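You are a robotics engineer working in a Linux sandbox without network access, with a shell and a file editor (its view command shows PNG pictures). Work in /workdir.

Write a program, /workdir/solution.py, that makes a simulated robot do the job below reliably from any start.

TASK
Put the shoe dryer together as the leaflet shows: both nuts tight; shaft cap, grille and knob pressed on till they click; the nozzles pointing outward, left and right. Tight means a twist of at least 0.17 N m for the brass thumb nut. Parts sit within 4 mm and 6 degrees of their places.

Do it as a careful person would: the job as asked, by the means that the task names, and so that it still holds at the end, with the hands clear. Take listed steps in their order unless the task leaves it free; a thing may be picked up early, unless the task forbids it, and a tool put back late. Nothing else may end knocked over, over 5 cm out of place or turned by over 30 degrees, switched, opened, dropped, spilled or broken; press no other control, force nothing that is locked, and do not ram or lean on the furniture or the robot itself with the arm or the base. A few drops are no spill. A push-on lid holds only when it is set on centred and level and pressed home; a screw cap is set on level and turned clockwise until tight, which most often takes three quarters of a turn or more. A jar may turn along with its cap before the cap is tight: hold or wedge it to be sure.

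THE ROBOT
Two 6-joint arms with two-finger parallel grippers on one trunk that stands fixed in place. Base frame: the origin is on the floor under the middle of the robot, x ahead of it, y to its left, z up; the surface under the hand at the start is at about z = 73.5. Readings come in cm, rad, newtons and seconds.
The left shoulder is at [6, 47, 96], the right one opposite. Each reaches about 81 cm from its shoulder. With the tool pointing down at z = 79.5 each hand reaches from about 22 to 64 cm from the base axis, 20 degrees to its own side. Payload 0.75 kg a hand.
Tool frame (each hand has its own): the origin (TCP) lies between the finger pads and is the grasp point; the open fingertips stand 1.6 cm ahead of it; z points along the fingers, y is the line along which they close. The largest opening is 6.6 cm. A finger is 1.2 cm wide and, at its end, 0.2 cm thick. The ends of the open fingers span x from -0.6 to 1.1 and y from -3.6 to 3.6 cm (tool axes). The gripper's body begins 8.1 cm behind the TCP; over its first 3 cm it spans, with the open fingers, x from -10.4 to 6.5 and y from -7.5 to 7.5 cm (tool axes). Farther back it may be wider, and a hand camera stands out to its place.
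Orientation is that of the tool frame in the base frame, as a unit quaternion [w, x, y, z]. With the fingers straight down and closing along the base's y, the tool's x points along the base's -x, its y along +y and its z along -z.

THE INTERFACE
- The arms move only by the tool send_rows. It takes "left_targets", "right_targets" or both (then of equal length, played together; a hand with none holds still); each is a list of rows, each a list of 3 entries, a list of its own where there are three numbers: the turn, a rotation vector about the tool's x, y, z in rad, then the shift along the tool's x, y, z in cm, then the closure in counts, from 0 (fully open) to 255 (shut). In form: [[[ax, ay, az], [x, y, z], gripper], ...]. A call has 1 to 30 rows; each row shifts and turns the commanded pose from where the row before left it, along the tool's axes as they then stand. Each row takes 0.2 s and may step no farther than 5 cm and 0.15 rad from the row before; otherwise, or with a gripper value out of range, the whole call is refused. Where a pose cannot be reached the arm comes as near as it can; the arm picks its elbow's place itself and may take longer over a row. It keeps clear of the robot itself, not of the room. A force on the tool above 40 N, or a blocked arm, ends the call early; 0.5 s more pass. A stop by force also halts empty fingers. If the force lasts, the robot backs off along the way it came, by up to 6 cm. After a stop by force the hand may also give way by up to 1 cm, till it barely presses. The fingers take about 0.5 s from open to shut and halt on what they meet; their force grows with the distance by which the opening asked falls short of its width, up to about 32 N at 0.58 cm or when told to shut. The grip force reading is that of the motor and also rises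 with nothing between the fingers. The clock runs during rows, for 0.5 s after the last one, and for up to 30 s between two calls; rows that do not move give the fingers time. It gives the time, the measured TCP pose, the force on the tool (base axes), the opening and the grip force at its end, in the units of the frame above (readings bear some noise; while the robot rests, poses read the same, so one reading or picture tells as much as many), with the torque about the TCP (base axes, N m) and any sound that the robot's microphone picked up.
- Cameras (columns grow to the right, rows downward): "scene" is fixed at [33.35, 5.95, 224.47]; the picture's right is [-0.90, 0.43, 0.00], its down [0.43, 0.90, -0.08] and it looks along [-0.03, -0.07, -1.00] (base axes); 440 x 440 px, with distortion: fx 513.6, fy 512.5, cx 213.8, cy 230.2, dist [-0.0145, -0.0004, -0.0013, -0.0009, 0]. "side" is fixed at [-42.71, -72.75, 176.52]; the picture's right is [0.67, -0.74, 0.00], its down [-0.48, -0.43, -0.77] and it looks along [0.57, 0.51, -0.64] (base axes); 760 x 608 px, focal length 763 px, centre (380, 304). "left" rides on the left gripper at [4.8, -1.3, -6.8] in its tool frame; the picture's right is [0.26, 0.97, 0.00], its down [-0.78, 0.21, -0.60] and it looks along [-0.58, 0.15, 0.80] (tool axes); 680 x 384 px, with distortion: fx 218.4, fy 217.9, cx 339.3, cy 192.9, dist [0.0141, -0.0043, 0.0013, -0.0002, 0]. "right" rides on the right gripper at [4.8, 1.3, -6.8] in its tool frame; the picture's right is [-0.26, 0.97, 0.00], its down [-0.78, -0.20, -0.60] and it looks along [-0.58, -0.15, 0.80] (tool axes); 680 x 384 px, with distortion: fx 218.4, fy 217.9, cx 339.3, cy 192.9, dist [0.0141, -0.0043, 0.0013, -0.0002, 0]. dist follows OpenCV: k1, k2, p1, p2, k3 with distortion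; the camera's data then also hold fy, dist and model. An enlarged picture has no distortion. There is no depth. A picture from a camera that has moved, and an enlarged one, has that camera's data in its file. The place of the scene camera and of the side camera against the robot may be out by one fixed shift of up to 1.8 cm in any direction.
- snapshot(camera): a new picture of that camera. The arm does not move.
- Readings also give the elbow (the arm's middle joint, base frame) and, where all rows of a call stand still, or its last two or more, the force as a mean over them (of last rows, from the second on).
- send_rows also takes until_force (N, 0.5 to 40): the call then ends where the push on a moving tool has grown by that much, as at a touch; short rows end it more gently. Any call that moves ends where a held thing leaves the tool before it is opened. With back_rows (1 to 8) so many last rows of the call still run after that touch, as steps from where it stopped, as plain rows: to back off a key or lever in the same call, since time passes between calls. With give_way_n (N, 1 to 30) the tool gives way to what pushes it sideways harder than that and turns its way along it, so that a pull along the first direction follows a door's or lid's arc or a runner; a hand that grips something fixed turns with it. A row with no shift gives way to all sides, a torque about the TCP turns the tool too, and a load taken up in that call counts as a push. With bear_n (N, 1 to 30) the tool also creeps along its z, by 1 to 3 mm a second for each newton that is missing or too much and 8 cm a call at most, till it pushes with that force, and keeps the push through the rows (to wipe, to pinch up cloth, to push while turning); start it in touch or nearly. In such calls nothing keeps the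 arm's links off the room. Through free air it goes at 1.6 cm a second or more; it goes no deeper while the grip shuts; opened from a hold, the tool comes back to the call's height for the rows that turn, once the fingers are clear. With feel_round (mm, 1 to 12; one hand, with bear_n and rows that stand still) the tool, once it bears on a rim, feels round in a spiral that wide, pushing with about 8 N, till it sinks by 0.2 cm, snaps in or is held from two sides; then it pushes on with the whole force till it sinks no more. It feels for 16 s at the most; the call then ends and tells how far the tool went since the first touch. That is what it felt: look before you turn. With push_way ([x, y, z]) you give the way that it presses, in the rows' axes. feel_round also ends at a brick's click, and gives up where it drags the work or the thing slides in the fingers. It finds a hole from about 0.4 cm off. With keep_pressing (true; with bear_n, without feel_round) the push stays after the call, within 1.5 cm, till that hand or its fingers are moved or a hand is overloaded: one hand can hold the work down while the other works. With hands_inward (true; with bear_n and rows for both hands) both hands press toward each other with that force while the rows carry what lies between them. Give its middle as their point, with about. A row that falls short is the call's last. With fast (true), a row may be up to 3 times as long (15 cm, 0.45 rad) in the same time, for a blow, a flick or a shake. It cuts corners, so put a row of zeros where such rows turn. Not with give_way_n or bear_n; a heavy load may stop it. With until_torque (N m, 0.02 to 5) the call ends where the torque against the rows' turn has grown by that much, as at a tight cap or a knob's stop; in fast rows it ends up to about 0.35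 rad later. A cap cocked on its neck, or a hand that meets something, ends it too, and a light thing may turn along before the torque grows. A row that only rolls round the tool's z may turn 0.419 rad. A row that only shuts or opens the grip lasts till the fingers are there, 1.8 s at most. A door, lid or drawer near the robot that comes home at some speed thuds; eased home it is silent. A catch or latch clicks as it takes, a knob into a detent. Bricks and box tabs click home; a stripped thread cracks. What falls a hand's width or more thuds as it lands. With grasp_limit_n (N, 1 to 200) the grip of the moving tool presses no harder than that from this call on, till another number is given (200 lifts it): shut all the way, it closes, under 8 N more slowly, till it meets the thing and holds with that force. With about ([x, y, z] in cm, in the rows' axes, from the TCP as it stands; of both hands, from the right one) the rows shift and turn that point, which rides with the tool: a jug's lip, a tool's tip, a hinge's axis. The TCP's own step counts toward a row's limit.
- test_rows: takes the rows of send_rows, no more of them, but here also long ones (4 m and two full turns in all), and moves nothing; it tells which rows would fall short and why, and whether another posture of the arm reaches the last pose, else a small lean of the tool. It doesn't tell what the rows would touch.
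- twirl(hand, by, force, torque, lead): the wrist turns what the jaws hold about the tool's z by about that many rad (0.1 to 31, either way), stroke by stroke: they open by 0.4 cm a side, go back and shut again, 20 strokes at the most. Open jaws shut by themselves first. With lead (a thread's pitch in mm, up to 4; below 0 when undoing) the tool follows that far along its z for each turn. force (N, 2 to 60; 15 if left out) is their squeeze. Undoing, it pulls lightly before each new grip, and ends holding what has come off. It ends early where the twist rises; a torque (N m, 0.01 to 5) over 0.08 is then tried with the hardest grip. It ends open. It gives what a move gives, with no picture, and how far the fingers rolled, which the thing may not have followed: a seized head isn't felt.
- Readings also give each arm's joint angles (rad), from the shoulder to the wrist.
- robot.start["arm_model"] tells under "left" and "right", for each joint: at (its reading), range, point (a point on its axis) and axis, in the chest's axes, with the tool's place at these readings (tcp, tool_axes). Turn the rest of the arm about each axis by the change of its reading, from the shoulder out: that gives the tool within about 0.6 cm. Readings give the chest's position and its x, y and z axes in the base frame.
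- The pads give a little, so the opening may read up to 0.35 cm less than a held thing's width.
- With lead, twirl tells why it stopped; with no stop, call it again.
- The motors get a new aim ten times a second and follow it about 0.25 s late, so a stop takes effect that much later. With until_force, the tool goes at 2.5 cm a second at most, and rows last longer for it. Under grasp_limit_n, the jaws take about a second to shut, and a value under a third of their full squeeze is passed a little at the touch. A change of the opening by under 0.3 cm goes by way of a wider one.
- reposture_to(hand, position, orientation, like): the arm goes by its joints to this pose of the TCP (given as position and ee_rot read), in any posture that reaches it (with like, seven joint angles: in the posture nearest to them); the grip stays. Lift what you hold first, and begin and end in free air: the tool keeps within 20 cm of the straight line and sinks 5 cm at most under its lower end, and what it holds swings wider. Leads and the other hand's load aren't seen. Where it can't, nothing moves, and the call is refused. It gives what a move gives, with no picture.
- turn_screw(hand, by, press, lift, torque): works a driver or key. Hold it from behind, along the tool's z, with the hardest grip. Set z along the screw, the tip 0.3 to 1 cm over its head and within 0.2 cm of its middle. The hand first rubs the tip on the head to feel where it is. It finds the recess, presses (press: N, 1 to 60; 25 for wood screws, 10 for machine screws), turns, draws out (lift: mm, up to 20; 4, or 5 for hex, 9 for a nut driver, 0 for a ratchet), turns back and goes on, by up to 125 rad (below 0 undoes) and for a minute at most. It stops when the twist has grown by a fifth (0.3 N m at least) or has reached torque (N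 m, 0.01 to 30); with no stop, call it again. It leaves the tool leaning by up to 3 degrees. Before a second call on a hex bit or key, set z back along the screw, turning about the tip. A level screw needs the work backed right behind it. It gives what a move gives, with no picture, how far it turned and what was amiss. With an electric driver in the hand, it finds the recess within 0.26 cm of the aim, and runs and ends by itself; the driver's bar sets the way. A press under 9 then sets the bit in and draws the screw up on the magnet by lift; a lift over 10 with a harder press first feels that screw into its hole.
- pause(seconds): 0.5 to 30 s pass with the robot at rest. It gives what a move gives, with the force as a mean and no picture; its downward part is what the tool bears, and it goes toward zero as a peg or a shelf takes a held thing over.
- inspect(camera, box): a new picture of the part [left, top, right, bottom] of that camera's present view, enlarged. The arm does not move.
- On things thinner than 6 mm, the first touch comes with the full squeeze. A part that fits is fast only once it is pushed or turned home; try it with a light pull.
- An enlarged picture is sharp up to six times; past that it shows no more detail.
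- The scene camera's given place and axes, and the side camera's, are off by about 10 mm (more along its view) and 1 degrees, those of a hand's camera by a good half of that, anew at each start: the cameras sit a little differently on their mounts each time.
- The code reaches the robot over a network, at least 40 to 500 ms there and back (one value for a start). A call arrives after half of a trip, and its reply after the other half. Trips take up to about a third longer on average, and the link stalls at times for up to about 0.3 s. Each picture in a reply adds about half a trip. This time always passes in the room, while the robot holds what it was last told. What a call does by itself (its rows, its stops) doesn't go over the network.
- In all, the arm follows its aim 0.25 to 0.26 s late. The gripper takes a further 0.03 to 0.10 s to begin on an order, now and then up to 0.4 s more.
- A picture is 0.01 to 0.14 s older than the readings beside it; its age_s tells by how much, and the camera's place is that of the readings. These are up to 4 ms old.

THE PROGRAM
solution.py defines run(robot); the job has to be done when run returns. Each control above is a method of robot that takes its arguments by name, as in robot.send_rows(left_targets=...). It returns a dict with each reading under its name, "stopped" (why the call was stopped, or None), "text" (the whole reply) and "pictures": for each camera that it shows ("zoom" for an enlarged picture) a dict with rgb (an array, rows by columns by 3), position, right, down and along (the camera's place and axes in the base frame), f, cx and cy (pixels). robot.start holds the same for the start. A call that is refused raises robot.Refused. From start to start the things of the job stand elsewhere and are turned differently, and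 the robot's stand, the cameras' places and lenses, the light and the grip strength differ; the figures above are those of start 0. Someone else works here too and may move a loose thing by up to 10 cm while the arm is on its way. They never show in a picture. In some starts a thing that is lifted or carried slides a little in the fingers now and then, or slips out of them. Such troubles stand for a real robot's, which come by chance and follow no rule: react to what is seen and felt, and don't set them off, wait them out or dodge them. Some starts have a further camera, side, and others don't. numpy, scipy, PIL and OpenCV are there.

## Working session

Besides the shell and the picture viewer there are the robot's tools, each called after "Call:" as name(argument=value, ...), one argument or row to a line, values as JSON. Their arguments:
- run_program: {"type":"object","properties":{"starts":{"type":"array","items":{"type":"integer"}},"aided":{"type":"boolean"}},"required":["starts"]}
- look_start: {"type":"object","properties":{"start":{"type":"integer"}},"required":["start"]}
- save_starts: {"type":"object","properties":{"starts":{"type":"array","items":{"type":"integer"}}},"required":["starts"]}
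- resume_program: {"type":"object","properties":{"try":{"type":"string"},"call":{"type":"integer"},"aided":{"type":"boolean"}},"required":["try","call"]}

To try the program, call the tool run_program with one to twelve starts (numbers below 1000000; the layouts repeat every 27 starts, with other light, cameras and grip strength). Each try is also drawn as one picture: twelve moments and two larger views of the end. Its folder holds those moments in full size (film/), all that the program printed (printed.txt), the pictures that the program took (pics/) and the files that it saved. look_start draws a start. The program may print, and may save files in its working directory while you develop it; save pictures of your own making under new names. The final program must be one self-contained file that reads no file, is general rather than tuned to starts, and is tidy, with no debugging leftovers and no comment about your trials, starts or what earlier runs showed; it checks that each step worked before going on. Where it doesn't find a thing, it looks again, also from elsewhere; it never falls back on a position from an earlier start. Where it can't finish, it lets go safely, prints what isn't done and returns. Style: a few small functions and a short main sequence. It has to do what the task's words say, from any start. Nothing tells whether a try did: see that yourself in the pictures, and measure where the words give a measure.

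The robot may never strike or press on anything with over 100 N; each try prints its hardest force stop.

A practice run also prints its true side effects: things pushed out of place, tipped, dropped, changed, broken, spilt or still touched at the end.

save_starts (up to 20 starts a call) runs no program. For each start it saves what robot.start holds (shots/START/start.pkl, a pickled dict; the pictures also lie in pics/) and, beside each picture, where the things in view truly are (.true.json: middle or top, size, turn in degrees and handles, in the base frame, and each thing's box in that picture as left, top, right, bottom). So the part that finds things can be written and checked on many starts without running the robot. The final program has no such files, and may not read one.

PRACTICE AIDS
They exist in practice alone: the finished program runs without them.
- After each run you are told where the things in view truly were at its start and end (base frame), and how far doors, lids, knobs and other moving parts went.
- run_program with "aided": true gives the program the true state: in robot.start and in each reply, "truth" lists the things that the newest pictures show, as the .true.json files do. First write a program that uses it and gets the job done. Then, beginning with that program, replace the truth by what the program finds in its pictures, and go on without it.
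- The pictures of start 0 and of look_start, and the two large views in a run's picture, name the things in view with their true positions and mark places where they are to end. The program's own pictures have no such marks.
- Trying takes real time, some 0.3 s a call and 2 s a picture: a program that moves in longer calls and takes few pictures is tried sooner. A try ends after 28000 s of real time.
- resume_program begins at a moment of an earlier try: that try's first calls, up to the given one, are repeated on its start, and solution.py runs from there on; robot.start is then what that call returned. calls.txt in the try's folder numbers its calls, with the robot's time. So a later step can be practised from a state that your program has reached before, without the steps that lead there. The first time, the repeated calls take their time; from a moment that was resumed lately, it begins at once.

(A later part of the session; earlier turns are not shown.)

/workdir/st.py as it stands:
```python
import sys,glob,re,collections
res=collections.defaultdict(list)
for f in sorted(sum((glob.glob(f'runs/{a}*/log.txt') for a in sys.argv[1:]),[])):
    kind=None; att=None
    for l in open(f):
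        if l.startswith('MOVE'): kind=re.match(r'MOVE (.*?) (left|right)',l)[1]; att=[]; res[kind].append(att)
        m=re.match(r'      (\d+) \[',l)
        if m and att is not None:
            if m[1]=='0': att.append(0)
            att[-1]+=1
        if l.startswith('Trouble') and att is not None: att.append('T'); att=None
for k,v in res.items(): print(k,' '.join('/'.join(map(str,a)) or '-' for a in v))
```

Call:
run_program(
  starts=[31,46,47,28],
  aided=true,
)

```text
start 31: the program ran to its end; ended at 1742 s after 1141 calls; force stops 0; side effects: none; picture: runs/029_start31/film.png
truly, at the start (base frame, cm): dryer housing middle [39.2, -9.2, 77.5], turned 177.0 degrees; yellow fan wheel middle [20.2, 11.9, 74.6], turned -35.0 degrees; blue filter middle [31.8, 35.6, 76.5], turned -11.0 degrees; green charcoal pot middle [29.5, 19.9, 75.6], turned 97.0 degrees; blue filter middle [31.0, 31.3, 76.5], turned -11.0 degrees; green charcoal pot middle [25.8, 3.9, 75.6], turned -8.0 degrees; dryer lid middle [48.0, 17.5, 74.8], turned 82.0 degrees; long air tube middle [52.6, -31.3, 80.6], turned 72.0 degrees; orange nozzle middle [36.6, -22.4, 77.1], turned -26.0 degrees; long air tube middle [58.7, -25.6, 80.6], turned 166.0 degrees; orange nozzle middle [36.4, -31.1, 77.1], turned 34.0 degrees; short air tube middle [68.0, -45.9, 77.6], turned 96.0 degrees; orange nozzle middle [55.3, -40.7, 77.1], turned 159.0 degrees; short air tube middle [27.8, -32.6, 77.6], turned -144.0 degrees; orange nozzle middle [37.4, -42.7, 77.1], turned 124.0 degrees; red shaft cap middle [34.8, 11.6, 74.2], turned -166.0 degrees
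truly, at the end (base frame, cm): dryer housing middle [39.2, -9.7, 77.5], turned 175.0 degrees; yellow fan wheel middle [39.2, -9.7, 76.6], turned -54.0 degrees; blue filter middle [35.1, -9.4, 76.7], turned 85.0 degrees; green charcoal pot middle [30.0, -8.9, 76.4], turned -165.0 degrees; blue filter middle [43.4, -9.9, 76.7], turned 85.0 degrees; green charcoal pot middle [48.4, -10.3, 76.4], turned -116.0 degrees; dryer lid middle [39.2, -9.7, 81.0], turned 175.0 degrees; long air tube middle [49.1, -14.6, 87.2], turned -113.0 degrees; orange nozzle middle [27.4, -12.7, 95.7], turned 173.0 degrees; long air tube middle [28.8, -12.9, 87.2], turned -24.0 degrees; orange nozzle middle [28.1, -4.8, 89.7], turned 174.0 degrees; short air tube middle [29.5, -4.9, 84.2], turned -88.0 degrees; orange nozzle middle [51.1, -6.6, 89.7], turned -4.0 degrees; short air tube middle [49.8, -6.6, 84.2], turned -94.0 degrees; orange nozzle middle [50.5, -14.7, 95.7], turned -4.0 degrees; red shaft cap middle [39.2, -9.7, 78.5], turned -112.0 degrees

start 46: the program ran to its end; ended at 2271 s after 1382 calls; force stops 0; side effects: none; picture: runs/029_start46/film.png
truly, at the start (base frame, cm): dryer housing middle [39.0, 6.5, 77.5], turned -90.0 degrees; yellow fan wheel middle [22.0, 19.4, 74.6], turned 95.0 degrees; blue filter middle [23.8, 40.2, 76.5], turned 3.0 degrees; green charcoal pot middle [22.0, 50.1, 75.6], turned 126.0 degrees; blue filter middle [24.0, 35.8, 76.5], turned 3.0 degrees; green charcoal pot middle [54.5, 6.5, 75.6], turned -73.0 degrees; dryer lid middle [42.3, 38.9, 74.8], turned -71.0 degrees; long air tube middle [50.2, -23.3, 80.6], turned 29.0 degrees; orange nozzle middle [53.0, -17.9, 75.0], turned -11.0 degrees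; long air tube middle [21.3, -23.0, 80.6], turned 34.0 degrees; orange nozzle middle [37.3, -18.6, 77.9], turned 176.0 degrees; short air tube middle [28.6, -30.4, 77.6], turned -152.0 degrees; orange nozzle middle [36.8, -25.6, 77.9], turned 176.0 degrees; short air tube middle [56.2, -10.5, 77.6], turned -103.0 degrees; orange nozzle middle [46.2, -39.9, 77.1], turned -20.0 degrees; brass thumb nut middle [51.1, 15.6, 74.2], turned -116.0 degrees
truly, at the end (base frame, cm): dryer housing middle [39.4, 6.6, 77.5], turned -92.0 degrees; yellow fan wheel middle [39.4, 6.6, 76.6], turned 73.0 degrees; blue filter middle [39.6, 10.8, 76.7], turned -2.0 degrees; green charcoal pot middle [39.0, -2.6, 76.4], turned -136.0 degrees; blue filter middle [39.3, 2.4, 76.7], turned 178.0 degrees; green charcoal pot middle [39.9, 15.8, 76.4], turned 20.0 degrees; dryer lid middle [39.5, 6.6, 81.0], turned -93.0 degrees; long air tube middle [44.1, 16.5, 87.2], turned -49.0 degrees; orange nozzle middle [34.9, -4.7, 89.7], turned -91.0 degrees; long air tube middle [43.0, -3.8, 87.2], turned -61.0 degrees; orange nozzle middle [43.0, -5.2, 95.7], turned -93.0 degrees; short air tube middle [34.9, -3.3, 84.2], turned -175.0 degrees; orange nozzle middle [44.3, 17.9, 95.7], turned 85.0 degrees; short air tube middle [36.0, 16.9, 84.2], turned -102.0 degrees; orange nozzle middle [36.2, 18.4, 89.7], turned 85.0 degrees; brass thumb nut middle [45.0, 6.4, 80.8], turned 38.0 degrees

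start 47: the program ran to its end; ended at 1717 s after 1188 calls; force stops 0; side effects: none; picture: runs/029_start47/film.png
truly, at the start (base frame, cm): dryer housing middle [43.4, 2.9, 77.5], turned -94.0 degrees; yellow fan wheel middle [27.1, 9.1, 74.6], turned 108.0 degrees; blue filter middle [30.8, 41.9, 76.5], turned -21.0 degrees; green charcoal pot middle [29.6, 19.9, 75.6], turned -119.0 degrees; blue filter middle [29.2, 37.8, 76.5], turned -21.0 degrees; green charcoal pot middle [58.5, 8.2, 75.6], turned 9.0 degrees; dryer lid middle [46.1, 33.0, 74.8], turned -83.0 degrees; long air tube middle [72.6, -24.1, 80.6], turned 107.0 degrees; orange nozzle middle [42.1, -18.0, 77.9], turned 180.0 degrees; long air tube middle [64.2, -36.8, 80.6], turned -18.0 degrees; orange nozzle middle [62.0, -20.9, 77.1], turned 119.0 degrees; short air tube middle [26.1, -18.6, 77.6], turned 72.0 degrees; orange nozzle middle [52.0, -36.7, 77.1], turned -15.0 degrees; short air tube middle [56.6, -6.9, 77.6], turned -64.0 degrees; orange nozzle middle [41.4, -45.0, 77.1], turned 7.0 degrees; red shaft cap middle [29.6, -8.3, 74.2], turned 17.0 degrees
truly, at the end (base frame, cm): dryer housing middle [31.2, -1.9, 77.5], turned -94.0 degrees; yellow fan wheel middle [31.1, -2.0, 76.6], turned 41.0 degrees; blue filter middle [30.9, -6.2, 76.7], turned -4.0 degrees; green charcoal pot middle [30.5, -11.1, 76.4], turned -50.0 degrees; blue filter middle [31.5, 2.3, 76.7], turned 176.0 degrees; green charcoal pot middle [31.6, 7.3, 76.4], turned 114.0 degrees; dryer lid middle [31.2, -2.0, 81.0], turned -94.0 degrees; long air tube middle [34.6, -12.4, 87.2], turned 31.0 degrees; orange nozzle middle [36.1, 9.4, 95.7], turned 85.0 degrees; long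 air tube middle [35.9, 8.0, 87.2], turned -16.0 degrees; orange nozzle middle [34.5, -13.9, 95.7], turned -94.0 degrees; short air tube middle [27.9, 8.4, 84.2], turned 14.0 degrees; orange nozzle middle [28.1, 9.8, 89.7], turned 86.0 degrees; short air tube middle [26.7, -11.9, 84.2], turned -139.0 degrees; orange nozzle middle [26.6, -13.3, 89.7], turned -94.0 degrees; red shaft cap middle [31.2, -1.9, 78.5], turned -72.0 degrees

start 28: the program ran to its end; ended at 1937 s after 1228 calls; force stops 0; side effects: none; picture: runs/029_start28/film.png
truly, at the start (base frame, cm): dryer housing middle [49.8, -9.2, 77.5], turned -94.0 degrees; yellow fan wheel middle [35.2, -9.5, 74.6], turned 17.0 degrees; blue filter middle [34.8, 35.3, 76.5], turned -16.0 degrees; green charcoal pot middle [34.4, 12.9, 75.6], turned 128.0 degrees; blue filter middle [33.6, 31.0, 76.5], turned -16.0 degrees; green charcoal pot middle [35.0, -0.6, 75.6], turned 81.0 degrees; dryer lid middle [51.2, 22.3, 74.8], turned -84.0 degrees; long air tube middle [70.7, -29.1, 80.6], turned -62.0 degrees; orange nozzle middle [29.8, -22.5, 77.1], turned -119.0 degrees; long air tube middle [63.6, -36.4, 80.6], turned -44.0 degrees; orange nozzle middle [39.8, -36.7, 77.1], turned 97.0 degrees; short air tube middle [73.1, -46.0, 77.6], turned 122.0 degrees; orange nozzle middle [48.3, -39.5, 77.9], turned -19.0 degrees; short air tube middle [64.2, -24.1, 77.6], turned 5.0 degrees; orange nozzle middle [46.9, -64.5, 75.0], turned -57.0 degrees; red shaft cap middle [29.1, -2.9, 74.2], turned 136.0 degrees
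truly, at the end (base frame, cm): dryer housing middle [41.0, -11.8, 77.5], turned -94.0 degrees; yellow fan wheel middle [41.0, -11.7, 76.6], turned -4.0 degrees; blue filter middle [41.3, -7.5, 76.7], turned 176.0 degrees; green charcoal pot middle [40.3, -20.9, 76.4], turned 153.0 degrees; blue filter middle [40.7, -15.9, 76.7], turned -4.0 degrees; green charcoal pot middle [41.7, -2.5, 76.4], turned -133.0 degrees; dryer lid middle [41.0, -11.8, 81.0], turned -94.0 degrees; long air tube middle [44.2, -22.3, 87.2], turned -155.0 degrees; orange nozzle middle [45.8, -0.4, 95.7], turned 84.0 degrees; long air tube middle [45.7, -1.9, 87.2], turned -42.0 degrees; orange nozzle middle [44.1, -23.7, 95.7], turned -96.0 degrees; short air tube middle [36.3, -21.7, 84.2], turned 75.0 degrees; orange nozzle middle [37.8, 0.0, 89.7], turned 84.0 degrees; short air tube middle [37.7, -1.4, 84.2], turned -29.0 degrees; orange nozzle middle [36.4, -23.1, 89.7], turned -91.0 degrees; red shaft cap middle [41.0, -11.8, 78.5], turned 42.0 degrees
```

```bash
cd /workdir; for s in 31 46 47 28; do echo "=== $s"; grep "Trouble\|TEXT\|AUDIT\|SITE\|TIGHT\|REVIEW\|Stopped\|Not done\|put together\|Error" runs/029_start$s/log.txt | cut -c1-150; grep "== done" runs/029_start$s/log.txt | tail -1; done; python st.py 029
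```

```text
=== 31
  AUDIT filter [31.8 35.6 76.5] 0 4.0
  AUDIT long tube [ 58.7 -25.6  80.6] 0 8.5
SITE [39.09 -9.17 73.7 ] [39.09 -9.17 73.7 ]
Trouble: the fan is not where it was
  AUDIT filter [31.8 35.6 76.5] 0 4.0
  AUDIT long tube [ 58.7 -25.6  80.6] 0 8.5
    TEXT 147 heard: snap
TIGHTEN right 2.7 3.9000000000000012 [ 0.  0. -1.]
  TIGHT 2 38.7 [ 0.01  0.03 -0.  ]
TIGHTEN right 2.7 3.9000000000000012 [ 0.  0. -1.]
  TIGHT 2 38.1 [0.02 0.03 0.06]
    TEXT 681 heard: snap
    TEXT 724 heard: snap
Trouble: there is no way to get at the part
Trouble: the nozzle does not sit right
  REVIEW 0.64 [ 0.17  0.3  -0.05  0.47  0.45 -0.16]
  REVIEW 0.58 [ 0.16  0.19 -0.03  0.17 -0.14 -3.71]
  REVIEW 0.69 [ 0.26  0.16  0.    0.03  0.   -1.03]
  REVIEW 0.82 [ 0.22  0.21  0.    0.18  0.23 -4.97]
The shoe dryer is put together.
== done nozzle call 1139 cpu 208 wall 1520
=== 46
SITE [39.11  6.36 73.7 ] [39.11  6.36 73.7 ]
    TEXT 112 heard: snap
Trouble: the filter does not sit right
TIGHTEN left 3.4 3.9000000000000012 [ 0. -0. -1.]
  TIGHT 2 42.6 [-0.07 -0.02  0.12]
TIGHTEN left 2.7 3.9000000000000012 [ 0. -0. -1.]
  TIGHT 2 38.5 [-0.13 -0.06  0.02]
    TEXT 721 heard: snap
    TEXT 802 heard: snap
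    TEXT 803 heard: pop
Trouble: the knob does not sit right
    TEXT 845 heard: snap
    TEXT 1093 heard: thud
Trouble: the nozzle is not to be seen in its place
Trouble: the nozzle does not sit right
  REVIEW 0.59 [ 0.08  0.01 -0.03 -0.85 -0.38  0.79]
  REVIEW 0.52 [ 0.18 -0.   -0.01  0.35  0.03 -1.08]
  REVIEW 0.69 [ 0.08  0.04 -0.03 -0.89 -0.52  1.4 ]
  REVIEW 0.62 [ 0.09  0.   -0.02  0.3  -0.32 -1.6 ]
The shoe dryer is put together.
== done nozzle call 1371 cpu 181 wall 1932
=== 47
SITE [43.84  3.05 73.7 ] [29.84 -0.95 73.7 ]
    TEXT 180 heard: snap
TIGHTEN right 2.7 3.9000000000000012 [ 0.  0. -1.]
  TIGHT 2 38.2 [-0.01  0.1   0.04]
TIGHTEN left 2.7 3.9000000000000012 [ 0. -0. -1.]
  TIGHT 2 38.4 [-0.1   0.01  0.04]
    TEXT 733 heard: snap
    TEXT 768 heard: snap
Trouble: the nozzle is not to be seen in its place
  REVIEW 0.61 [-0.14  0.11 -0.04 -0.9   0.48 -0.2 ]
  REVIEW 0.71 [-0.01  0.27 -0.03  0.65  0.51 -0.83]
  REVIEW 0.6 [-0.05  0.08 -0.03 -0.82 -0.05  0.92]
  REVIEW 0.71 [ 0.03  0.07 -0.01  0.23  0.5  -1.04]
The shoe dryer is put together.
== done nozzle call 1178 cpu 143 wall 1492
=== 28
SITE [50.4  -9.13 73.7 ] [ 40.4  -11.13  73.7 ]
    TEXT 194 heard: snap
Trouble: the pot is not where it was
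TIGHTEN right 2.7 3.9000000000000012 [ 0.  0. -1.]
  TIGHT 2 39.0 [ 0.02 -0.01 -0.04]
TIGHTEN right 2.7 3.9000000000000012 [ 0.  0. -1.]
  TIGHT 2 42.0 [0.09 0.05 0.1 ]
    TEXT 806 heard: snap
    TEXT 840 heard: snap
    TEXT 841 heard: pop
Trouble: the knob does not sit right
Trouble: there is no way to get at the part
Trouble: there is no way to get at the part
Trouble: there is no way to get at the part
Trouble: there is no way to get at the part
Trouble: there is no way to get at the part
Trouble: there is no way to get at the part
    raise Trouble("there is no way to get at the part")
<run_path>.Trouble: there is no way to get at the part
Trouble: GAVE UP knob
  REVIEW 0.6 [ 0.06  0.44 -0.03 -0.76 -0.18 -3.68]
  REVIEW 0.64 [ 0.03  0.59 -0.01  0.34 -0.29 -0.28]
  REVIEW 0.68 [ 0.13  0.47 -0.04 -1.11  0.    2.17]
  REVIEW 0.74 [-0.03  0.48 -0.03  0.83 -0.4  -1.42]
Not done: knob
== done nozzle call 1217 cpu 210 wall 1646
pot - T 8 11 11 7 12 10 25 8
fan - 8 T 15 13 - 9
nozzle - 8 10 8 10 16 9/T 8 13 11 2/32/T 26/7 3 7 17/11/T 11 8 8 12 11/T 9
cap 12 14 10 - 8
filter - 10 - 14 12 15 10/T 13 9 10 10
lid 8 10 11 11
nut 12 16 10 12 14 9 17 15
grille 8 11 11 9
knob 11/T 15 13/10/T 9 12
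long tube 12 9 11 9 19 13 8 30/15
short tube 12 9 10 10/T - 8 8 12 9
```

View /workdir/runs/029_start46/film.png

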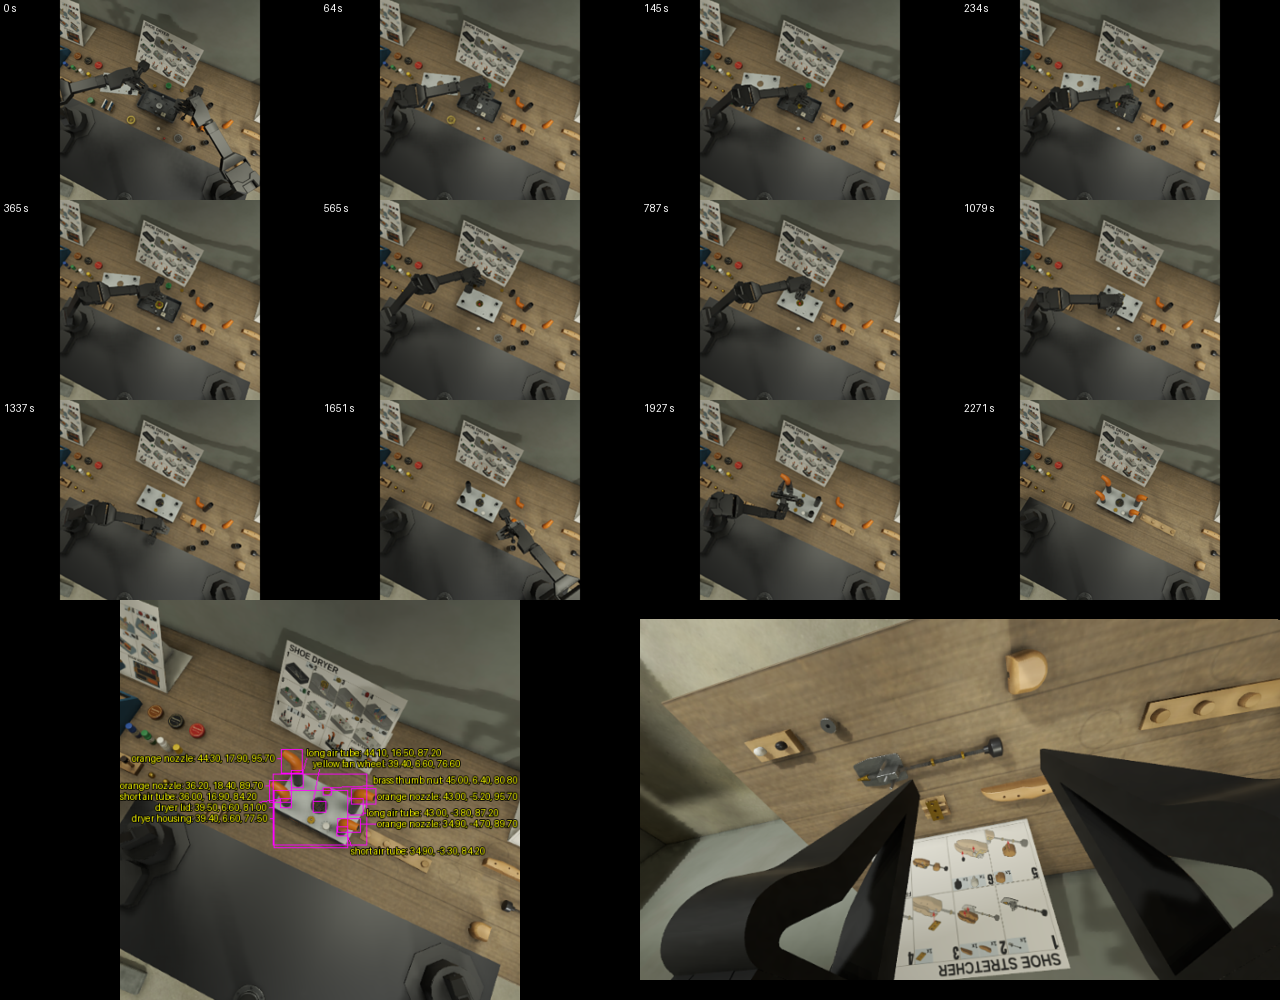

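```bash
cd /workdir && for s in 46 28 31 47; do echo "=== $s"; awk '/MOVE knob/{p=1} /== done knob|Trouble: there is no/{p=0} p' runs/029_start$s/log.txt | grep -v "\[o[0-9]\|travel\|found" | cut -c1-140 | head -100; done
```

```text
=== 46
MOVE knob left True 1.7 [24.3   0.28 75.4 ] [-0.  0. -1.] [34.33  1.18 80.1 ]
  track knob 0.77 122 [-0.08 -0.04 -0.03] [-0.09 -0.05 -0.01]
  track knob 0.77 123 [ 0.01  0.07 -0.09] [ 0.09  0.2  -0.02]
   ease 1.53 left 0.21 [-2.   5.3  1.9] None
   ease 0.21 left 0.19 [ 2.  -4.4 -1.4] None
  at pick [ 0.09 -0.08 -0.14]
  hold 0.55 123 2.23 [-0.11  0.11  0.05  0.26  0.05 -0.  ]
  housing 0.59 537 [-0.03 -0.01  0.11] [ 0.17 -0.17 -0.06]
  hold 0.49 123 2.22 [-0.09  0.06  0.1   0.04 -0.13  0.01]
  seat 0.45 108 [-0.04 -0.02  0.01] load off [-0.06 -0.16  4.56 -0.72  0.14  0.03]
  hold 0.5 123 2.22 [ 0.04 -0.02 -0.05  0.36  0.07  0.  ]
  seat 0.92 8 [ 0. -0. -0.] load off [-0.01  0.05  1.47 -0.09 -0.04 -0.  ]
      0 [-0.01  0.05] 0.57 [-1.5  0.5  1.3] [0.09 0.04 0.  ] [0. 0.]
      1 [-0.04  0.11] 0.28 [-1.5  1.9  0.9] [-0.25 -0.06 -0.06] [0. 0.]
      2 [-0.08  0.13] 0.07 [-1.6  3.2  1.2] [-0.38 -0.28 -0.06] [0. 0.]
      3 [-0.05  0.11] -0.09 [-2.8  5.5  0.2] [-0.44 -0.19 -0.04] [0. 0.]
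      4 [-0.01  0.06] -0.09 [-3.9  5.2  1. ] [-0.38 -0.28 -0.06] [0. 0.]
      5 [ 0.05 -0.07] -0.25 [-3.9  5.4  0.4] [-0.38 -0.28 -0.06] [0. 0.]
      6 [ 0.07 -0.09] -0.24 [-1.6  2.2  1.3] [-0.35 -0.13 -0.05] [0. 0.]
      7 [ 0.11 -0.17] -0.28 [ 1.1 -0.6  5.8] [-0.16  0.    0.03] [0. 0.]
      8 [ 0.13 -0.19] -0.31 [ 2.4 -3.7 11. ] [-0.06  0.07  0.03] [0. 0.]
      9 [ 0.13 -0.18] -0.31 [ 4.4 -6.3 10.4] [0.19 0.09 0.05] [0. 0.]
      10 [ 0.11 -0.13] -0.31 [ 5.3 -9.1  9.4] [0.32 0.31 0.08] [0. 0.]
      11 [-0.08  0.18] -0.51 [ 4.7 -5.6  2. ] [0.04 0.11 0.12] [0.   0.04]
      12 [-0.07  0.18] -0.54 [ 3.1 -1.6  1.3] [ 0.04  0.1  -0.04] [0.   0.04]
   lower [-0.   -0.    0.36] [ 3.1 -1.6  1.3]
   lower [-0.   -0.    0.36] [ 1.8 -1.3  1.1]
   lower [0.01 0.   0.32] [0.  0.  1.5]
   lower [0.01 0.02 0.25] [ 1.  -0.2  1.8]
   lower [ 0.01 -0.    0.13] [ 1.3 -0.6  1.7]
   lower [-0.01  0.01  0.02] [ 1.2 -1.6  2.2]
   lower [ 0.01  0.01 -0.14] [ 0.5 -1.6  1.7]
   lower [ 0.    0.01 -0.19] [0.  1.6 2.5]
   lower [ 0.04 -0.03 -0.24] [-0.5  0.6  8.7]
   press 6 -0.24 [-2.3  3.8  9.5] [-0.2   1.02  0.85  0.07 -0.47 -0.35]
   press 8 -0.23 [ 1.7 -3.8 10.8] [-0.16  1.11  0.93 -0.02  0.33 -0.29]
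   press 10 -0.23 [-2.4  4.2  2.6] [-0.18  0.98  0.55 -0.14 -0.2  -0.27]
   press 12 -0.23 [ 4.9 -7.7 13.4] [-0.16  1.72  1.46 -0.08  0.38 -0.07]
   press 14 -0.24 [-2.6  5.1 15.6] [-0.14  1.53  0.88 -0.16 -0.87 -0.05]
   press 16 -0.24 [-0.7  0.  15.8] [-0.11  1.76  1.16 -0.04  0.08 -0.07]
   press 18 -0.24 [ 3.1 -3.9 16.7] [-0.16  1.93  1.29 -0.09  0.13 -0.07]
   press 20 -0.24 [-0.1  1.9 17.8] [-0.12  2.03  1.16 -0.03 -0.58 -0.07]
   press 22 -0.23 [ 0.7 -1.3 20.7] [-0.01  2.36  1.52  0.03 -0.39  0.01]
   press 24 -0.23 [ 1.  -0.5 21.8] [-0.02  2.54  1.61  0.03 -0.62  0.  ]
   press 26 -0.24 [ 0.7 -0.4 24.9] [ 0.01  2.96  1.5   0.13 -0.41 -0.02]
   press 28 -0.23 [ 0.9  0.3 26.3] [ 0.04  3.15  1.64  0.2  -0.55 -0.02]
   press 30 -0.23 [-0.8 -0.4 29.6] [ 0.09  3.4   1.84  0.35 -0.61 -0.03]
   press 32 -0.22 [ 1.4 -2.3 30.2] [ 0.07  3.64  1.85  0.14 -0.43  0.04]
   press 34 -0.22 [-0.9  0.7 29.2] [ 0.07  3.84  1.88  0.15 -0.82  0.04]
  housing 0.58 497 [ 0.05 -0.06 -0.14] [-0.04 -0.16 -0.08]
  hold 0.47 124 2.23 [ 0.01 -0.01 -0.07 -0.36 -0.11 -0.  ]
  seat 0.47 64 [ 0.02  0.03 -0.01] load off [ 0.15  0.14  3.71 -0.35 -0.86 -0.  ]
  hold 0.5 124 2.23 [-0.02  0.02  0.07 -0.12  0.05 -0.  ]
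  seat 0.91 9 [-0.01  0.    0.  ] load off [ 0.17 -0.23  2.2  -0.75 -0.31 -0.  ]
      0 [ 0.17 -0.23] 1.3 [ 0.2 -0.2  1.6] [0.75 0.31 0.  ] [0.   0.04]
      1 [ 0.13 -0.15] 0.96 [ 0.5 -1.2  1. ] [0.75 0.3  0.05] [0.   0.04]
      2 [0.03 0.01] 0.53 [ 1.4 -1.8  1.3] [0.6  0.31 0.04] [0.   0.04]
      3 [0.   0.03] 0.43 [ 0.5 -2.3  0.6] [0.61 0.31 0.05] [0.   0.04]
      4 [0.01 0.05] 0.33 [ 1.1 -1.5  2.2] [0.7  0.37 0.14] [0.   0.04]
      5 [0.   0.04] 0.26 [0.9 0.2 1. ] [0.7  0.37 0.15] [0.   0.04]
      6 [-0.01  0.03] 0.13 [-0.6  0.1  2.3] [0.7  0.36 0.16] [0.   0.04]
      7 [ 0.02 -0.  ] -0.04 [ 0.4 -0.3  1.8] [0.71 0.36 0.1 ] [0.   0.04]
      8 [-0.06  0.15] -0.39 [-2.3  2.4  0.3] [0.23 0.04 0.1 ] [0.   0.04]
      9 [-0.08  0.17] -0.54 [-2.3  4.3 -0.1] [ 0.14 -0.02  0.18] [0.   0.04]
   lower [-0.   -0.    0.36] [-2.3  4.3 -0.1]
   lower [0.01 0.02 0.17] [-2.7  3.8  0.4]
   lower [0.01 0.04 0.09] [-1.6  3.3  1.3]
   lower [-0.    0.04  0.03] [-1.6  2.2  1.5]
   lower [ 0.02  0.01 -0.15] [-1.2  1.8  1.9]
   lower [ 0.05 -0.02 -0.17] [-0.2  1.9  3.2]
   lower [ 0.07  0.03 -0.25] [-2.3  1.8  7.1]
   press 6 -0.25 [ 0.5  0.2 11.9] [-0.13  0.99  0.62 -0.35 -0.87  0.04]
   press 8 -0.25 [0.9 0.2 8.3] [-0.08  0.73  0.38 -0.32 -0.85 -0.01]
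    TEXT 802 heard: snap
   press 10 -0.25 [-0.3  1.3  9. ] [-0.02  0.83  0.46 -0.2  -0.92 -0.01]
    TEXT 803 heard: pop
  housing 0.66 494 [ 0.04  0.05 -0.01] [ 0.12 -0.21  0.11]
  track knob 0.64 96 [ 0.   -0.08  0.15] [0.24 0.24 0.03]
  FINAL knob False [-0.04  0.08 -0.1   0.31  0.15  0.  ]
Trouble: the knob does not sit right
  housing 0.53 792 [-0.07  0.01  0.  ] [-0.01 -0.03  0.29]
MOVE knob left True 2.3 [34.35  0.87 81.9 ] [-0.    0.01 -1.  ] [34.34  1.18 80.1 ]
  track knob 0.66 122 [ 0.09 -0.1   0.11] [ 0.03 -0.81 -0.04]
  track knob 0.64 121 [-0.05  0.03 -0.04] [0.74 0.25 0.04]
   ease 1.54 left 0.06 [ 1.  -1.6  1.9] None
  at pick [ 0.01 -0.01 -0.05]
  hold 0.58 122 2.25 [-0.06  0.04 -0.16 -0.64 -0.86 -0.02]
  housing 0.67 385 [-0.11  0.08  0.08] [-0.04 -0.08 -0.27]
  hold 0.45 121 2.25 [-0.02  0.01  0.04 -0.57 -0.31 -0.03]
  seat 0.55 90 [-0.06  0.04  0.04] load off [ 0.29 -0.14  4.03 -0.14 -0.58  0.06]
  hold 0.41 122 2.25 [ 0.    0.01  0.02 -0.32  0.24 -0.02]
  seat 0.93 14 [-0.07  0.01 -0.  ] load off [ 0.07  0.08  1.64  0.51 -0.22  0.03]
      0 [0.07 0.08] 0.74 [ 0.7 -0.9  1.1] [-0.51  0.22 -0.03] [0. 0.]
      1 [0.08 0.05] 0.5 [ 0.3 -0.9  1.7] [-0.26  0.26 -0.03] [0. 0.]
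      2 [0.05 0.09] 0.34 [-1.4 -0.2  1.6] [-0.55  0.11  0.11] [0. 0.]
      3 [0.07 0.01] 0.28 [ 0.1 -0.4  1.9] [-0.36  0.28  0.01] [0. 0.]
      4 [0.07 0.02] 0.12 [1.  0.9 1.4] [-0.5   0.21  0.02] [0. 0.]
      5 [ 0.03 -0.02] 0.05 [ 0.6 -0.2  1.3] [-0.35  0.29  0.  ] [0. 0.]
      6 [ 0.03 -0.04] -0.08 [ 0.9 -0.3  1.5] [-0.35  0.28  0.01] [0. 0.]
      7 [ 0.01 -0.01] -0.23 [ 1.8 -1.   2. ] [-0.35  0.28  0.03] [0. 0.]
=== 28
MOVE knob right True 3.5 [ 58.   -31.91  75.33] [ 0.24 -0.11 -0.97] [ 36.17 -16.53  80.1 ]
  track knob 0.79 119 [-0.    0.04 -0.11] [0.06 0.09 0.  ]
  track knob 0.79 117 [-0.02 -0.05 -0.03] [-0.04  0.02  0.03]
   ease 1.37 left 0.11 [-4.1 -1.1  1.1] None
  at pick [-0.09 -0.02  0.07]
  hold 0.71 119 2.27 [-0.02  0.06 -0.13 -0.23 -0.1  -0.13]
  housing 0.65 493 [-0.02 -0.04  0.14] [ 0.14 -0.12  0.09]
  hold 0.6 119 2.27 [-0.04  0.01  0.13 -1.45 -0.22 -0.88]
  seat 0.55 226 [-0.02 -0.04  0.1 ] load off [ 0.15  0.19  3.92  1.01  0.37 -0.22]
  hold 0.62 119 2.27 [ 0.02  0.   -0.09  0.11 -0.2   0.1 ]
  seat 0.4 74 [-0.03  0.03  0.03] load off [ 0.27 -0.41  1.67 -0.93 -0.29 -0.04]
      0 [ 0.27 -0.41] 0.77 [ 0.4 -0.2  0.8] [0.93 0.29 0.04] [0. 0.]
      1 [ 0.05 -0.24] 0.62 [-1.2 -1.9  0.7] [ 1.08  0.23 -0.12] [0. 0.]
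      2 [0.06 0.07] 0.53 [1.4 1.2 1.3] [ 0.51  0.69 -0.09] [0. 0.]
      3 [0.1  0.08] 0.49 [0.5 0.4 0.6] [ 0.6   0.75 -0.11] [0. 0.]
      4 [0.01 0.  ] 0.31 [1.8 1.6 0.5] [ 0.6   0.75 -0.11] [0. 0.]
      5 [-0.03  0.01] 0.16 [0.5 0.5 0.8] [ 0.44  0.78 -0.1 ] [0. 0.]
      6 [-0.18  0.05] -0.02 [-0.7  0.7  0.7] [ 0.4   0.2  -0.18] [0. 0.]
      7 [-0.15  0.01] -0.06 [-0.1 -0.4  1.1] [ 0.37  0.05 -0.16] [0. 0.]
      8 [-0.13 -0.1 ] -0.19 [-2.6 -2.2  1. ] [ 0.43 -0.05 -0.15] [0. 0.]
      9 [-0.12 -0.09] -0.19 [-3.  -3.8  3.3] [ 0.43 -0.05 -0.15] [0. 0.]
      10 [-0.05  0.01] -0.45 [-2.6 -1.6  1.3] [ 0.6  -0.08 -0.06] [0. 0.]
   lower [-0.   -0.    0.45] [-2.6 -1.6  1.3]
   lower [ 0.02 -0.02  0.26] [-2.1 -1.3  1.8]
   lower [0.04 0.02 0.12] [-2.5 -1.9  1.7]
   lower [ 0.03  0.01 -0.02] [-2.7 -1.4  0.6]
   lower [ 0.07  0.04 -0.05] [-2.3 -0.7  1.7]
    TEXT 840 heard: snap
   lower [ 0.09  0.06 -0.08] [-3.7 -0.9  3.4]
    TEXT 841 heard: pop
  housing 0.67 547 [-0.07 -0.05 -0.13] [ 0.03  0.01 -0.  ]
  track knob 0.7 92 [-0.13 -0.03 -0.3 ] [ 1.8   0.46 -0.06]
  FINAL knob False [-0.04  0.09 -0.35  1.15  0.56  0.  ]
Trouble: the knob does not sit right
  housing 0.54 789 [-0.02  0.06  0.01] [-0.01 -0.03  0.17]
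=== 31
MOVE knob right True 2.1 [ 28.13 -52.62  75.36] [-0.1   0.07 -0.99] [34.63 -4.11 80.1 ]
  track knob 0.73 123 [-0.   -0.05 -0.16] [-0.09  0.22 -0.01]
  track knob 0.73 122 [ 0.   -0.01 -0.01] [-0.11  0.17  0.07]
   ease 1.35 left 0.22 [ 1.8 -0.7  1.4] None
   ease 0.22 left 0.24 [-2.2  0.5  6.4] stopped in row 1 (right hand): the force
  at pick [-0.22  0.08 -0.04]
  hold 0.43 123 2.27 [-0.04 -0.09  0.03  0.23  0.01  0.06]
  housing 0.68 174 [-0.05 -0.02 -0.04] [0.19 0.07 0.01]
  hold 0.5 123 2.27 [-0.01 -0.02 -0.05  0.13 -0.6   0.04]
  seat 0.61 74 [-0.12  0.01  0.01] load off [ 0.21 -0.6   2.9  -1.69 -0.53  0.  ]
  hold 0.52 122 2.27 [ 0.01 -0.   -0.03  0.44 -0.1   0.14]
  seat 0.55 46 [-0.01  0.02  0.  ] load off [-0.22  0.08  1.79  0.56  0.33 -0.02]
      0 [-0.22  0.08] 0.89 [0.1 1.3 0.8] [-0.56 -0.33  0.02] [0. 0.]
      1 [-0.18 -0.01] 0.42 [ 0.5 -0.1  1.1] [-0.52 -0.58  0.15] [0. 0.]
      2 [-0.07 -0.12] 0.2 [-1.3 -1.3  0.8] [-0.3  -0.64  0.16] [0. 0.]
      3 [-0.05 -0.13] 0.15 [-2.  -3.7  1.1] [-0.3  -0.64  0.16] [0. 0.]
      4 [ 0.01 -0.09] 0.12 [-3.3 -4.6  0.3] [-0.3  -0.64  0.16] [0. 0.]
      5 [ 0.03 -0.04] -0.05 [-2.7 -4.7  0.1] [-0.19 -0.67  0.17] [0. 0.]
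      6 [ 0.06 -0.02] -0.12 [-2.5 -5.9  1.1] [-0.19 -0.67  0.17] [0. 0.]
      7 [0.07 0.01] -0.12 [-1.6 -1.9  3.2] [-0.19 -0.67  0.17] [0. 0.]
      8 [0.08 0.03] -0.13 [-1.3 -3.2  3.8] [-0.3  -0.64  0.16] [0. 0.]
      9 [0.07 0.06] -0.11 [ 0.  -1.   6.5] [-0.41 -0.61  0.16] [0. 0.]
      10 [0.11 0.13] -0.14 [0.8 1.3 6.5] [-0.6  -0.43  0.14] [0. 0.]
      11 [0.12 0.15] -0.15 [ 1.5  3.5 11.2] [-0.6  -0.43  0.14] [-0.04  0.  ]
      12 [0.11 0.14] -0.15 [3.6 6.7 9.6] [-0.92 -0.34  0.02] [-0.04  0.  ]
      13 [0.08 0.11] -0.14 [4.2 7.3 9. ] [-1.11 -0.17  0.  ] [-0.04 -0.04]
      14 [-0.16  0.04] -0.34 [ 6.8 10.2  2.8] [-0.93  0.02 -0.09] [-0.04 -0.04]
   lower [-0.   -0.    0.56] [ 6.8 10.2  2.8]
   lower [-0.   -0.    0.54] [4.1 7.4 2.2]
   lower [-0.    0.02  0.47] [4.2 5.6 2.6]
   lower [-0.    0.02  0.42] [3.5 5.7 3.4]
   lower [0.   0.03 0.38] [2.1 5.2 2. ]
   lower [-0.01  0.03  0.28] [3.5 3.4 2.4]
   lower [-0.03  0.04  0.11] [2.6 3.8 2.8]
   lower [0.   0.04 0.02] [2.2 2.6 3.9]
    TEXT 724 heard: snap
   lower [ 0.02  0.06 -0.09] [2.2 3.2 2.6]
  housing 0.74 206 [-0.06 -0.04  0.02] [0.14 0.19 0.2 ]
  FINAL knob True [-0.11  0.17 -0.08  1.06 -0.43 -0.  ]
=== 47
MOVE knob right True 6.8 [ 58.49 -34.05  75.29] [ 0.04 -0.37 -0.93] [25.8 -6.9 80.1]
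  track knob 0.86 70 [ 0.1   0.14 -0.09] [-0.01  0.01  0.  ]
  track knob 0.85 70 [ 0.02 -0.02 -0.01] [ 0. -0.  0.]
   ease 1.58 left 0.12 [ 1.2 -0.1  2. ] None
  at pick [0.09 0.07 0.05]
  hold 0.73 78 2.31 [ 0.02 -0.07 -0.15 -0.23 -0.11 -0.21]
  housing 0.66 422 [ 0.08 -0.09  0.12] [ 0.13 -0.28  0.1 ]
  hold 0.48 75 2.31 [-0.12 -0.05  0.16  0.14 -0.79  0.14]
  seat 0.62 195 [ 0.02 -0.02  0.07] load off [-0.04  0.3   3.75  0.86 -1.39 -0.04]
  hold 0.54 75 2.31 [ 0.01  0.   -0.02  0.1  -0.14  0.1 ]
  seat 0.52 66 [ 0.05 -0.04  0.01] load off [ 0.34 -0.23  1.71 -0.11 -0.31 -0.04]
      0 [ 0.34 -0.23] 0.81 [0.5 0.9 1.3] [0.11 0.31 0.04] [0. 0.]
      1 [ 0.26 -0.25] 0.69 [-0.8 -1.   1.2] [0.17 0.07 0.18] [0. 0.]
      2 [-0.02 -0.16] 0.57 [-1.9 -3.4  0.2] [0.31 0.01 0.02] [0. 0.]
      3 [-0.13 -0.19] 0.29 [-3.3 -5.7  0.6] [ 0.59 -0.21  0.04] [0. 0.]
      4 [-0.05 -0.06] 0.24 [-3.6 -6.3  0. ] [ 0.59 -0.21  0.04] [0. 0.]
      5 [-0.    0.03] 0.12 [-2.6 -6.3  0.7] [ 0.59 -0.21  0.04] [0. 0.]
      6 [-0.    0.05] 0.11 [-0.9 -3.7 -0.1] [ 0.59 -0.21  0.04] [0. 0.]
      7 [-0.    0.04] 0.05 [-0.5 -3.5  0.8] [ 0.59 -0.21  0.04] [0. 0.]
      8 [-0.01  0.08] -0.13 [-1.4 -2.   1.5] [ 0.59 -0.21  0.04] [0. 0.]
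      9 [0.02 0.16] -0.18 [ 0.  -0.8  1.4] [ 0.43 -0.18  0.04] [0. 0.]
      10 [-0.01  0.17] -0.3 [0.3 1.3 3.5] [ 0.18 -0.21  0.06] [0. 0.]
      11 [-0.06  0.08] -0.56 [0.6 1.9 1.1] [ 0.18 -0.22  0.06] [0. 0.]
   lower [-0.   -0.    0.34] [0.6 1.9 1.1]
   lower [0.01 0.02 0.3 ] [-0.3 -0.5  1. ]
   lower [0.03 0.03 0.25] [-0.1  0.6  2. ]
   lower [0.02 0.04 0.1 ] [0.5 1.9 1.7]
   lower [ 0.02  0.05 -0.04] [0.5 1.7 3.5]
    TEXT 768 heard: snap
   lower [ 0.01  0.05 -0.12] [0.4 2.6 2.6]
  housing 0.71 394 [ 0.04 -0.    0.06] [ 0.2  -0.2   0.14]
  FINAL knob True [-0.04  0.11 -0.11  0.06  0.11  0.  ]
```

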